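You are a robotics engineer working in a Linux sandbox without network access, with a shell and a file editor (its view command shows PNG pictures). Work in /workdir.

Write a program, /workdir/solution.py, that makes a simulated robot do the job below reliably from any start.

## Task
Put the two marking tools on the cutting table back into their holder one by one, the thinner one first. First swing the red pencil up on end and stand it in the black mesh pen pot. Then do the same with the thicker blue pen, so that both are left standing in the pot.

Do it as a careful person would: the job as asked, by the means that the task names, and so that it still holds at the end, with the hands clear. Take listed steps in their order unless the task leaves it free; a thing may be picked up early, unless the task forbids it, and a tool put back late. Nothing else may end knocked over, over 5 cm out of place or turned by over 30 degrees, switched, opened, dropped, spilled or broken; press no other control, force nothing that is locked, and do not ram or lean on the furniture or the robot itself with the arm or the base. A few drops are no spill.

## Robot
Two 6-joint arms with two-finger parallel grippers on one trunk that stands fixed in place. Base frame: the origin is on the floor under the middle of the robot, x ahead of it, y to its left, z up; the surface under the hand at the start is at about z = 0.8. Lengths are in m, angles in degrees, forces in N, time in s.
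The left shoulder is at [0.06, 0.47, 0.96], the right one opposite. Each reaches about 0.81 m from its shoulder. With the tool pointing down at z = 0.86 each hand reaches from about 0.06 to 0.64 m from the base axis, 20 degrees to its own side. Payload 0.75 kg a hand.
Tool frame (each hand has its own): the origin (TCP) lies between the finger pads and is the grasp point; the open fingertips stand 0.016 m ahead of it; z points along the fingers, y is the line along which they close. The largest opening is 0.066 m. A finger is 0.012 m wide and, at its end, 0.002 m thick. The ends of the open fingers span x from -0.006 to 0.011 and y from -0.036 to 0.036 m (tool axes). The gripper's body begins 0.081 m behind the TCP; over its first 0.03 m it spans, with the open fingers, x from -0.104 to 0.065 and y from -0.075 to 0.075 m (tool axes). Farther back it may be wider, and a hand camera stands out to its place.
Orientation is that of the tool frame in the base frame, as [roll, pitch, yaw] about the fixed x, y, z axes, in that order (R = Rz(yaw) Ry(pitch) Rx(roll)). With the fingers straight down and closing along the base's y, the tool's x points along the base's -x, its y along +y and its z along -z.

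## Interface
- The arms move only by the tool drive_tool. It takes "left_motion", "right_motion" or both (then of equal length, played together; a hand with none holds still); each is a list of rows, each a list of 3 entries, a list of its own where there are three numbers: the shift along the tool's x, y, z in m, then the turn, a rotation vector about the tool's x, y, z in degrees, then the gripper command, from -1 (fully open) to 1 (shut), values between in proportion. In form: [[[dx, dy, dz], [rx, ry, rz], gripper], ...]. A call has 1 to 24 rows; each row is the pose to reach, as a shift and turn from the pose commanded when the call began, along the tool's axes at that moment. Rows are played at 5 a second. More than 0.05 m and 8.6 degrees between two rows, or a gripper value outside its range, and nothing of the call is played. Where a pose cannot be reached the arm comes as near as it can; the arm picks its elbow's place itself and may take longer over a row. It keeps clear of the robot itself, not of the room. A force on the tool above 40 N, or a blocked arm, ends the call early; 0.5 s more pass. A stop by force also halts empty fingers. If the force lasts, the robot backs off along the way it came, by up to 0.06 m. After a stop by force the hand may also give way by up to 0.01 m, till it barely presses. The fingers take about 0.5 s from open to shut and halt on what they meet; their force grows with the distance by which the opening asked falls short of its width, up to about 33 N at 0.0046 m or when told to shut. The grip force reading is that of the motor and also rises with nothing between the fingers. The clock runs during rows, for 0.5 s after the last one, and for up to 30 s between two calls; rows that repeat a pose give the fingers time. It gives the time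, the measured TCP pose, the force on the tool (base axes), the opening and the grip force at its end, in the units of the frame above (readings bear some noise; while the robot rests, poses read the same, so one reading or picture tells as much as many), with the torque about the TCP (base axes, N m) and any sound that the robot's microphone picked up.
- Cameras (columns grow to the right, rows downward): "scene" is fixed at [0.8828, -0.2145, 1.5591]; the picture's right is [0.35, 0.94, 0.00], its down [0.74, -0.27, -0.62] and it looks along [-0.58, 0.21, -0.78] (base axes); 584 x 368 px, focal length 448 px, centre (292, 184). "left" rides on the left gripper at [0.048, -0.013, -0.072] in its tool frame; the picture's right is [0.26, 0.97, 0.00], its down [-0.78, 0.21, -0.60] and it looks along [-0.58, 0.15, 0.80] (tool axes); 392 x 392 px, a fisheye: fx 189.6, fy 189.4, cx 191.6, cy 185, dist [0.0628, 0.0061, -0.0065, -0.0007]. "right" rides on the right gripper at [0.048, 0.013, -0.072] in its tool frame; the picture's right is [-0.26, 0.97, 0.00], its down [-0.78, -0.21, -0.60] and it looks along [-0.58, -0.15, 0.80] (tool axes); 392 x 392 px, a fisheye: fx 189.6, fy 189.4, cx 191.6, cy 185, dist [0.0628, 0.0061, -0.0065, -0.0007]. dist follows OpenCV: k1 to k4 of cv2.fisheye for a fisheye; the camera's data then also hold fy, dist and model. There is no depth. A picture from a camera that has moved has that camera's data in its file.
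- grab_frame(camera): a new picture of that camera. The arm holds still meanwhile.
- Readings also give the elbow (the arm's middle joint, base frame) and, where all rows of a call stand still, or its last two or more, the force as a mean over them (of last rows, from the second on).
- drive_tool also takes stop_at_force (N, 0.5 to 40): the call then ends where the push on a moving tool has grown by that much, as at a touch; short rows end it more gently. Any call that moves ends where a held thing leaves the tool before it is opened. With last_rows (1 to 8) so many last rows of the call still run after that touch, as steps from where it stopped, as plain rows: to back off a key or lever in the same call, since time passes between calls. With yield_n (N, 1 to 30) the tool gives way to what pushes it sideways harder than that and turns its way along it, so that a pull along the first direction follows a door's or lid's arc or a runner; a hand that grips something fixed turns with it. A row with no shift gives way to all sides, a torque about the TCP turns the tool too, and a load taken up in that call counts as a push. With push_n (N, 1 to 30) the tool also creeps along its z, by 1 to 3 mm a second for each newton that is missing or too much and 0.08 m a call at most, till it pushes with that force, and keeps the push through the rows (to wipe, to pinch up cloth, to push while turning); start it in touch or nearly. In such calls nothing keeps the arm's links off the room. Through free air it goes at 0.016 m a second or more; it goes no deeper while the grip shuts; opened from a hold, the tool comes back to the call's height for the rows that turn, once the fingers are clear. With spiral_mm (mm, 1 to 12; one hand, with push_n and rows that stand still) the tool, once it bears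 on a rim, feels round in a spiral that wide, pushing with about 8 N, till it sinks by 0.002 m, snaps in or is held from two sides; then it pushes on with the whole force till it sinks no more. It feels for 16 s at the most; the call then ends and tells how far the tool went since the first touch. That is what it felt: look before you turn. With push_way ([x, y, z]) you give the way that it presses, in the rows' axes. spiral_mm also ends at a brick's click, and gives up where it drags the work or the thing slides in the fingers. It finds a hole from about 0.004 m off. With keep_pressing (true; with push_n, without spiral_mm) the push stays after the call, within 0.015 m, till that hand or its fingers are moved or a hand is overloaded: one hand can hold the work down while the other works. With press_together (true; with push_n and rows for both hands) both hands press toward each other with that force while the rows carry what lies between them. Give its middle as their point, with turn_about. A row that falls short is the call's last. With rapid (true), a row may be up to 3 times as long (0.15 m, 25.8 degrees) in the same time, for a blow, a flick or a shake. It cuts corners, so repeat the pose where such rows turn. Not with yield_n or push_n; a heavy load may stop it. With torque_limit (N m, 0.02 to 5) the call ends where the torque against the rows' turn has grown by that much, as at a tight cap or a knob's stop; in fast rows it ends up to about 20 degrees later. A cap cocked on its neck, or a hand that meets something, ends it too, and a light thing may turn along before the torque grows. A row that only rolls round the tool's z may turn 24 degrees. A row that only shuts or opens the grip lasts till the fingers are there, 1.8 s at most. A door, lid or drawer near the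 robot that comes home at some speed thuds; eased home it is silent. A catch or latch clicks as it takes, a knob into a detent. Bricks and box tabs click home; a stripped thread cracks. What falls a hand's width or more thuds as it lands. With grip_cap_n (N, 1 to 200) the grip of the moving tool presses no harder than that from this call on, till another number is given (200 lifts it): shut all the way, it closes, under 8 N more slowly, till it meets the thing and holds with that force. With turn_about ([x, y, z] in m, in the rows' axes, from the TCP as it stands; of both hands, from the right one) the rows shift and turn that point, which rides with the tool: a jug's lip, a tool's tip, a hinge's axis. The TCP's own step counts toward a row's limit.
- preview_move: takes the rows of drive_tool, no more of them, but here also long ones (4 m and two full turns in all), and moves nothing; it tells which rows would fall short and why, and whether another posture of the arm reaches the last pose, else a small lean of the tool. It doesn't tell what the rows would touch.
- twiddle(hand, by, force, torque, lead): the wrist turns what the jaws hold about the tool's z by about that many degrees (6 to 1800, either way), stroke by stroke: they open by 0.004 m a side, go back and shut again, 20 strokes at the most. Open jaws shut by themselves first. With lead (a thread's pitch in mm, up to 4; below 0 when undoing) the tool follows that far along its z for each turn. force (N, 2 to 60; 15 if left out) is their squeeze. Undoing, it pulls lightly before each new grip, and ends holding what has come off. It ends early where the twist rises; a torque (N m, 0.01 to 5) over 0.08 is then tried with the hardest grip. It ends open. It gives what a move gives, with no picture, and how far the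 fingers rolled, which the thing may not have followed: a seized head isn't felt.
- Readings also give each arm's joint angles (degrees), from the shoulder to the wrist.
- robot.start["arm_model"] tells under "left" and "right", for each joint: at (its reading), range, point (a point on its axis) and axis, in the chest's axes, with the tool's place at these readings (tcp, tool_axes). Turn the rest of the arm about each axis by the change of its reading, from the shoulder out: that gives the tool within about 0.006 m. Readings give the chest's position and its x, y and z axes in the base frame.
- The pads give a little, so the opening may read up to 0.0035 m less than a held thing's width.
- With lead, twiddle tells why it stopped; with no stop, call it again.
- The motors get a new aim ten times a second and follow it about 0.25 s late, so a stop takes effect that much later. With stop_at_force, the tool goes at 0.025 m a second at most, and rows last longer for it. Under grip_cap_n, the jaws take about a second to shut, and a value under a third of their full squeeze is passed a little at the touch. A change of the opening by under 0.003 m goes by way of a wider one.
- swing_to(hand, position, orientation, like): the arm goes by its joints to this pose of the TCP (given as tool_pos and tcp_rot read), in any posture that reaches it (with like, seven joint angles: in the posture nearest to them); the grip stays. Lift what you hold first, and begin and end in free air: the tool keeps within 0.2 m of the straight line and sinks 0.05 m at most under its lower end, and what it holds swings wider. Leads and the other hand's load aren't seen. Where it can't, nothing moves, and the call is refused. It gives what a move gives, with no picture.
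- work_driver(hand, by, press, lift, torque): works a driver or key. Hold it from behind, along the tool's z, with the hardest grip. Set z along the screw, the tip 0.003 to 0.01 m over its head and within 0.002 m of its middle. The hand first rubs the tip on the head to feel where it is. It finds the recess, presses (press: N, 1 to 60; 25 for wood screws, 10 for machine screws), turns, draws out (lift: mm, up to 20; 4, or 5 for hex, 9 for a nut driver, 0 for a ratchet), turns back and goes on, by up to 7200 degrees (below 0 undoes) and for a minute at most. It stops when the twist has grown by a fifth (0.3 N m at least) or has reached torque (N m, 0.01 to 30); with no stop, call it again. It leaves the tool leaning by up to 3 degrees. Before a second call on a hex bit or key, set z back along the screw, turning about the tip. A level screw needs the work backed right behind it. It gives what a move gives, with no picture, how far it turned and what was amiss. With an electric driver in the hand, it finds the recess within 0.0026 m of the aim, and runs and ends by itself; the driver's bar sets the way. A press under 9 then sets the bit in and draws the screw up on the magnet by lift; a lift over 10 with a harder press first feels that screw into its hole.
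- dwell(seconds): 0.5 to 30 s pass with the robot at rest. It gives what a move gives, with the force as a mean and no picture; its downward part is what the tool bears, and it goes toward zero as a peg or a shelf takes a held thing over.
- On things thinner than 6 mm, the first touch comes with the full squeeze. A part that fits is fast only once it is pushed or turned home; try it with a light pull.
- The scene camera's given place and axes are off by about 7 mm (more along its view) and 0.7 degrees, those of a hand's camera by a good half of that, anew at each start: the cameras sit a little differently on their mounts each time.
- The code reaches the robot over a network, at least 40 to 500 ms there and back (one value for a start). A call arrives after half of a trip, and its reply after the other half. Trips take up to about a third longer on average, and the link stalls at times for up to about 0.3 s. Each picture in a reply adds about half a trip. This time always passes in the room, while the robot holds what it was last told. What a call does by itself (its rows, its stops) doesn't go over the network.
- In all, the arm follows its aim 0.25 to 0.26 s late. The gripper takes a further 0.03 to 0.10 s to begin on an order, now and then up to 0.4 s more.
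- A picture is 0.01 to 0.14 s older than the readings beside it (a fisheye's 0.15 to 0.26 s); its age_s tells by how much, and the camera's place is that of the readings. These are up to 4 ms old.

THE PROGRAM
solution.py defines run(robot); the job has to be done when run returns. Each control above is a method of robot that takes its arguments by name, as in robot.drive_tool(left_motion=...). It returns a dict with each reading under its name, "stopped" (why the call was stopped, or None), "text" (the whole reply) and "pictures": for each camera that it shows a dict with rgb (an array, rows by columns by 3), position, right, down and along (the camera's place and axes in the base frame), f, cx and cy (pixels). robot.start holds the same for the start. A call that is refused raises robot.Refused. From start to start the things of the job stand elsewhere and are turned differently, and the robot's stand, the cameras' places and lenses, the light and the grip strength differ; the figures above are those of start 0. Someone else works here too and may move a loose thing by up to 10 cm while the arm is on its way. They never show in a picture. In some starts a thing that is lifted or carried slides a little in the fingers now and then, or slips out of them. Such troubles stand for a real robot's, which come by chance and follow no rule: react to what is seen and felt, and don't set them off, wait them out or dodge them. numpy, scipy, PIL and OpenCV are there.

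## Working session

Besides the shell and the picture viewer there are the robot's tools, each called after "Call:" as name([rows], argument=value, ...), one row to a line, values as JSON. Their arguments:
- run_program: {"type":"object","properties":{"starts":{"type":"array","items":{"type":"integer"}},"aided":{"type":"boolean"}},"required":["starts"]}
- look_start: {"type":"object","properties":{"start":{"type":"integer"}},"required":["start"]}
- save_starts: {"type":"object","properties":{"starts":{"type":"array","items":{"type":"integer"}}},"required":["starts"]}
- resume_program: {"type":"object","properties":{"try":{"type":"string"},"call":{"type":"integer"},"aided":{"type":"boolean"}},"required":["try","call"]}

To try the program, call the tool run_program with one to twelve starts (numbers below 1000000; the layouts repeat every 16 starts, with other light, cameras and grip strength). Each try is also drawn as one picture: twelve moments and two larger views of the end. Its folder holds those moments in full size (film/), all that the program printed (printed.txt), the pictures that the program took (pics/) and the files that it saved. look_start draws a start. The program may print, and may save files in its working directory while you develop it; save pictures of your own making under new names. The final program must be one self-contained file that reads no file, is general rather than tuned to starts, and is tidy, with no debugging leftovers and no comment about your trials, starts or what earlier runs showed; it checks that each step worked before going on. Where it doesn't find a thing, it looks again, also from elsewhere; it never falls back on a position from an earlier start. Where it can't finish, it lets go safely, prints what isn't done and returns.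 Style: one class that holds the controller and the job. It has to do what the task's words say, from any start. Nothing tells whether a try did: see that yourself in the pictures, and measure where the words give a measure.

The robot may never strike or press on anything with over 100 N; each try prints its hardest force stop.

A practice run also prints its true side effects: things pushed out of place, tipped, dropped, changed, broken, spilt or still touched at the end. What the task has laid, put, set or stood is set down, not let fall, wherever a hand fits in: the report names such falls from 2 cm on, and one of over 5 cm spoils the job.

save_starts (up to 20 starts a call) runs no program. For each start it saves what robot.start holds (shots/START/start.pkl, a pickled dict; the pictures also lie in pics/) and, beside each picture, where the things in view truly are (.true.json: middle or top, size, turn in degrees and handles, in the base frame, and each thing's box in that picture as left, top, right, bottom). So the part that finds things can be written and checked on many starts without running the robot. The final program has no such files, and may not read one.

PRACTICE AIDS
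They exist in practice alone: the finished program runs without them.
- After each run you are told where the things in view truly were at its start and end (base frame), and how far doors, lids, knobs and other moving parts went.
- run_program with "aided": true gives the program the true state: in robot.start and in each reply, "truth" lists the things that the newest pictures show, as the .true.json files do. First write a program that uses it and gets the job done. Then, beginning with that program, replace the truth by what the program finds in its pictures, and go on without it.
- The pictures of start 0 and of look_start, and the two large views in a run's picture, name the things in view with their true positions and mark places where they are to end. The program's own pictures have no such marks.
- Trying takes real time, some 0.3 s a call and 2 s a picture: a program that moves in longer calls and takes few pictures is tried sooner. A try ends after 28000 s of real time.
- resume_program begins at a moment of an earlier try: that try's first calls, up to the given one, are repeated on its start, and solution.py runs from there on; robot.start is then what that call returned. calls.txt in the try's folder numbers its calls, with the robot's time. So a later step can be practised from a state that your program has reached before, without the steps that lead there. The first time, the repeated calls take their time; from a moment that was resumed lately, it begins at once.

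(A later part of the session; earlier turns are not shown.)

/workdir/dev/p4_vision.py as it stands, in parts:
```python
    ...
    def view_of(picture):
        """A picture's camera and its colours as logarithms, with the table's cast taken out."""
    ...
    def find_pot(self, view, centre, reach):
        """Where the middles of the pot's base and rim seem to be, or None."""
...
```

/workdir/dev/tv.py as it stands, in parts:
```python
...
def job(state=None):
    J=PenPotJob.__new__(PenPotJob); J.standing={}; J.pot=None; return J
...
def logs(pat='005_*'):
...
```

View /tmp/a.png

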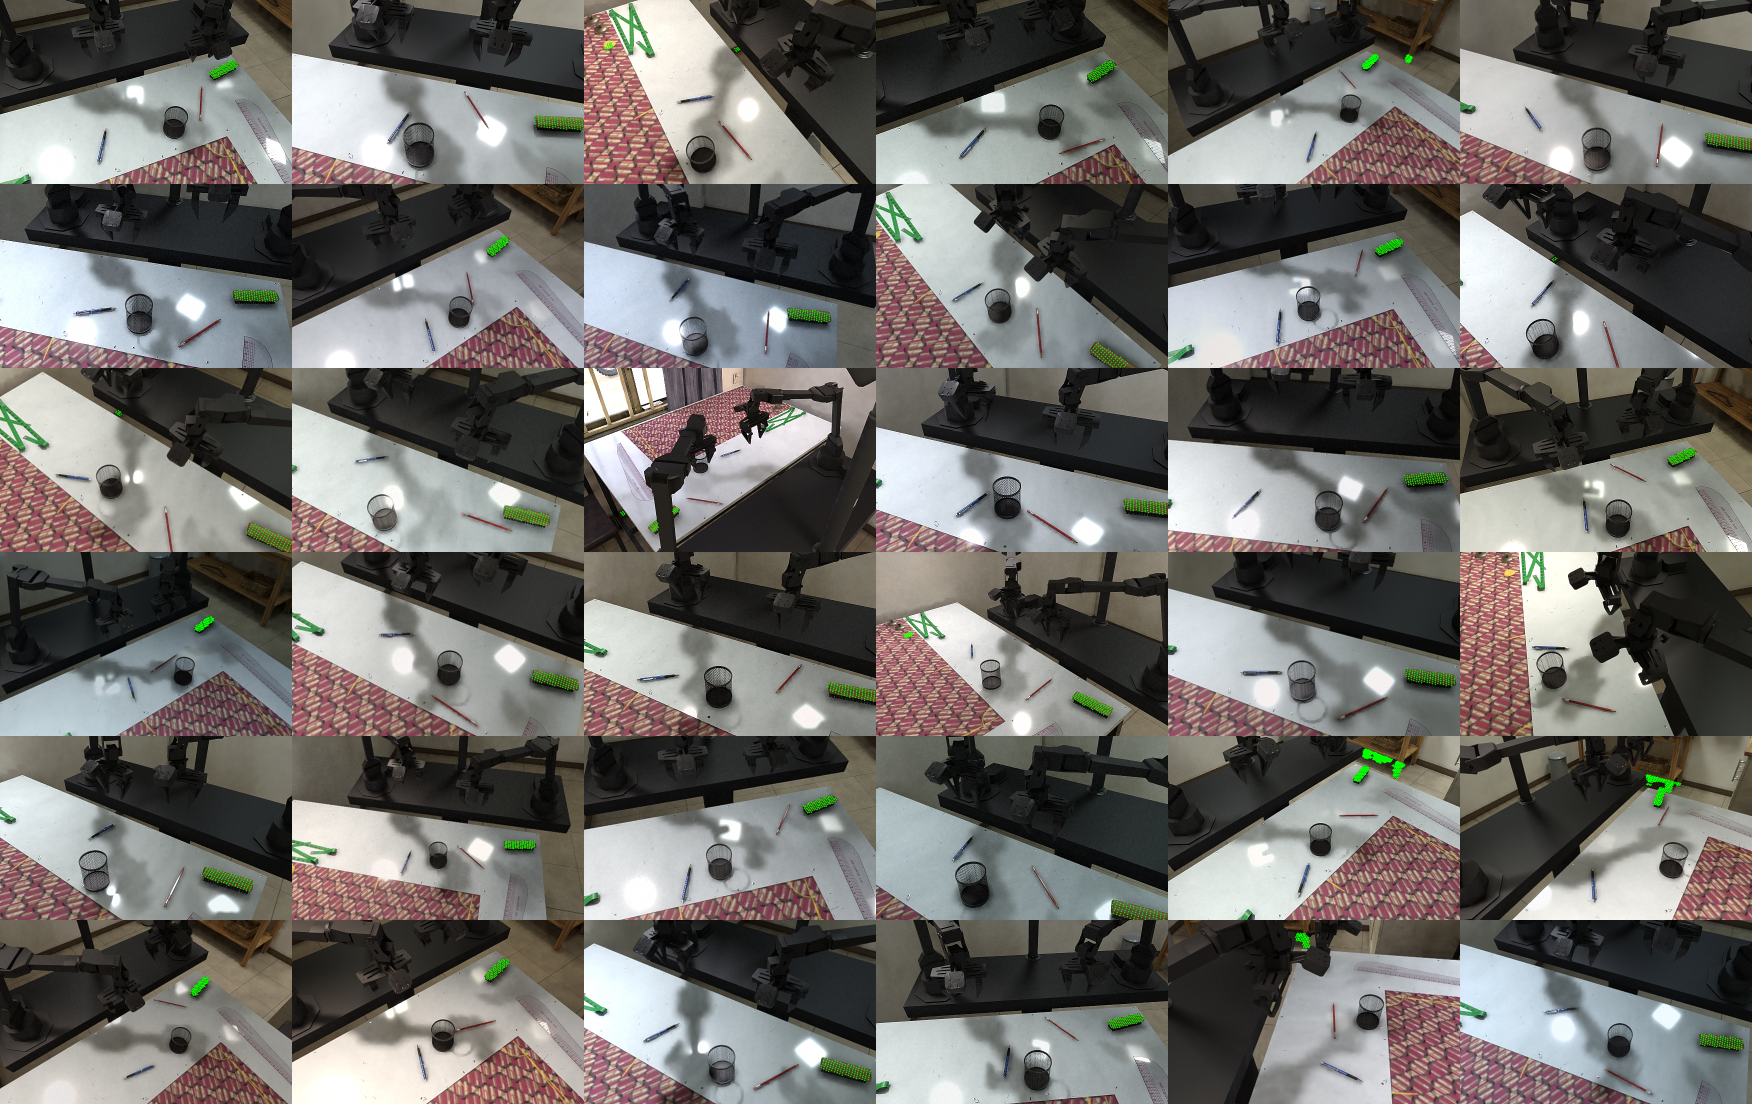

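```bash
cd /workdir && for s in 15 1 7; do echo == $s; grep -B5 "40 N" runs/005_start$s/notes.txt | cut -c1-130; done; echo; grep -B5 shut runs/005_start0/notes.txt runs/005_start13/notes.txt -h| cut -c1-100; cd dev; cat > tv8.py <<'E'
from tv import *
J=job()
for e in logs():
    if e['role']=='own' and e['tag']=='hover1':
        v=J.view_of(e['pic']); tp=np.array(e['T']['pen pot']['centre']); r=J.find_pot(v,tp,.13); t=e['T'][e['item']]
        print(e['run'][9:],e['item'],'room',round(e['extra']['room'],3),'dist',np.linalg.norm((tp-t['centre'])[:2]).round(2),((r[0]-tp)[:2]*1000).round(),np.round(J.quality,2))
E
python tv8.py
```

```text
== 15
116.7 touch 3.6 4.4 [-4.3, -2.4, 3.9]
117.6 touch 2.0 2.4 [6.7, 3.3, 4.7]
118.6 touch 1.8 0.6 [3.6, 1.2, 7.4]
119.6 touch 0.1 0.5 [1.9, -1.0, 10.8]
120.6 touch 0.1 0.4 [15.4, 6.4, 15.3]
122.4 FAILED the right arm was stopped: stopped in row 1 (right hand): the force on the tool passed its limit at 40 N (the reading
== 1
64.7 touch 1.5 0.9 [3.3, -3.3, 5.5]
65.7 touch 3.3 -2.4 [1.1, -0.4, 5.0]
66.8 touch 0.5 -2.9 [-8.8, 10.6, 7.5]
67.9 touch 0.0 -2.9 [-7.6, 11.8, 9.4]
69.0 touch 0.0 -2.9 [3.9, -1.9, 13.1]
71.1 FAILED the left arm was stopped: stopped in row 1 (left hand): the force on the tool passed its limit at 40 N (the readings a
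--
90.7 touch 2.4 0.5 [0.6, -0.2, 5.0]
91.7 touch 2.1 -1.6 [2.3, -2.0, 4.5]
92.8 touch 1.4 -3.0 [-10.4, 12.5, 5.6]
93.9 touch 0.1 -3.1 [7.6, -7.3, 11.5]
95.0 touch 0.0 -3.1 [6.2, -4.1, 14.9]
97.1 FAILED the left arm was stopped: stopped in row 1 (left hand): the force on the tool passed its limit at 40 N (the readings a
== 7
24.4 touch 3.0 5.7 [3.1, -2.2, 5.7]
25.5 touch 2.5 3.2 [3.2, -2.4, 7.1]
26.6 touch 2.3 1.0 [0.8, -0.7, 9.9]
27.8 touch 0.1 0.9 [-0.3, 0.6, 14.6]
29.0 touch 0.0 0.9 [-3.7, 1.8, 18.8]
31.4 FAILED the left arm was stopped: stopped in row 1 (left hand): the force on the tool passed its limit at 40 N (the readings a

22.1 touch 2.7 11.7 [4.6, -1.6, 5.9]
23.2 touch 3.9 7.8 [2.7, -2.0, 5.4]
24.3 touch 0.3 7.5 [-1.5, -0.1, 13.6]
25.4 touch 0.2 7.3 [-4.3, -0.5, 19.3]
26.5 touch -0.2 7.5 [-7.7, 3.5, 24.1]
28.5 shut centre in tool err [ -4. -10.   3.] world [ 4. 11. -2.] 148.0 5 [0.8, 0.81] 0.0053
--
85.7 touch 2.5 4.9 [0.3, 1.9, 5.8]
86.8 touch 2.8 2.1 [0.6, 1.4, 4.9]
87.9 touch 1.8 0.3 [2.4, 2.2, 7.3]
89.0 touch 0.2 0.1 [0.8, 2.0, 13.2]
90.1 touch 0.2 -0.1 [-1.6, 1.3, 17.5]
92.1 shut centre in tool err [-0. -1. -2.] world [-0.  1.  2.] 155.0 1 [0.8, 0.811] 0.008
--
19.7 touch 3.5 5.7 [2.7, -2.7, 6.5]
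20.8 touch 2.8 2.9 [3.6, -2.8, 5.5]
21.9 touch 1.5 1.4 [2.3, -3.1, 9.1]
22.9 touch 0.1 1.3 [-0.7, -1.3, 11.7]
24.0 touch 0.1 1.2 [-1.4, -0.6, 16.6]
25.7 shut centre in tool err [ 1.  1. -1.] world [1. 1. 1.] 93.0 38 [0.798, 0.809] 0.0053
--
76.0 touch 3.7 3.9 [3.9, 1.3, 5.2]
77.0 touch 2.7 1.2 [4.7, 0.6, 5.0]
78.1 touch 0.3 0.9 [7.9, -0.7, 12.3]
79.2 touch 0.0 0.9 [4.9, -0.9, 18.3]
80.2 touch -0.2 1.1 [2.4, -3.0, 22.9]
81.9 shut centre in tool err [-1.  5. -3.] world [5. 1. 2.] 124.0 5 [0.8, 0.811] 0.0106
0 pencil room 0.036 dist 0.17 [  6. -26.] [0.64 0.  ]
0 pen room 0.049 dist 0.27 [-52. -78.] [0.46 0.02]
1 pencil room 0.035 dist 0.25 [-6. -6.] [0.26 0.  ]
1 pencil room 0.049 dist 0.25 [68. 50.] [0.47 0.09]
1 pencil room 0.049 dist 0.24 [54. 56.] [0.45 0.14]
1 pen room 0.049 dist 0.12 [14. 12.] [0.94 0.45]
10 pencil room 0.07 dist 0.33 [-8.  8.] [0.5  0.03]
10 pen room 0.026 dist 0.12 [ 8. 12.] [0.89 0.08]
11 pencil room 0.07 dist 0.2 [ -6. -22.] [0.41 0.  ]
12 pencil room 0.026 dist 0.25 [ 12. 114.] [0.46 0.  ]
13 pencil room 0.049 dist 0.34 [12.  4.] [0.99 0.71]
13 pen room 0.049 dist 0.28 [-16.  14.] [ 0.52 -0.24]
14 pencil room 0.041 dist 0.24 [-38.  98.] [ 0.42 -0.01]
14 pen room 0.049 dist 0.21 [-122.  104.] [ 0.23 -0.14]
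14 pen room 0.049 dist 0.23 [-124.   88.] [ 0.23 -0.18]
14 pen room 0.049 dist 0.23 [-130.   82.] [ 0.25 -0.23]
15 pencil room 0.049 dist 0.14 [10. 14.] [0.54 0.  ]
15 pencil room 0.049 dist 0.2 [50. 66.] [0.15 0.  ]
15 pencil room 0.049 dist 0.21 [50. 68.] [0.15 0.  ]
15 pen room 0.047 dist 0.11 [ 0. -8.] [0.56 0.14]
15 pen room 0.045 dist 0.11 [  2. -10.] [0.54 0.16]
2 pencil room 0.026 dist 0.12 [0. 0.] [0.92 0.37]
2 pen room 0.049 dist 0.23 [ 8. 12.] [0.91 0.25]
3 pencil room 0.049 dist 0.13 [ 2. -4.] [0.81 0.28]
4 pencil room 0.049 dist 0.25 [ 86. -64.] [0.62 0.04]
4 pen room 0.037 dist 0.22 [12.  0.] [0.88 0.42]
4 pen room 0.031 dist 0.22 [12.  2.] [0.84 0.41]
7 pencil room 0.049 dist 0.15 [-8.  4.] [0.93 0.14]
7 pencil room 0.029 dist 0.22 [-6.  6.] [0.98 0.  ]
7 pen room 0.03 dist 0.13 [-2. 12.] [0.78 0.18]
```

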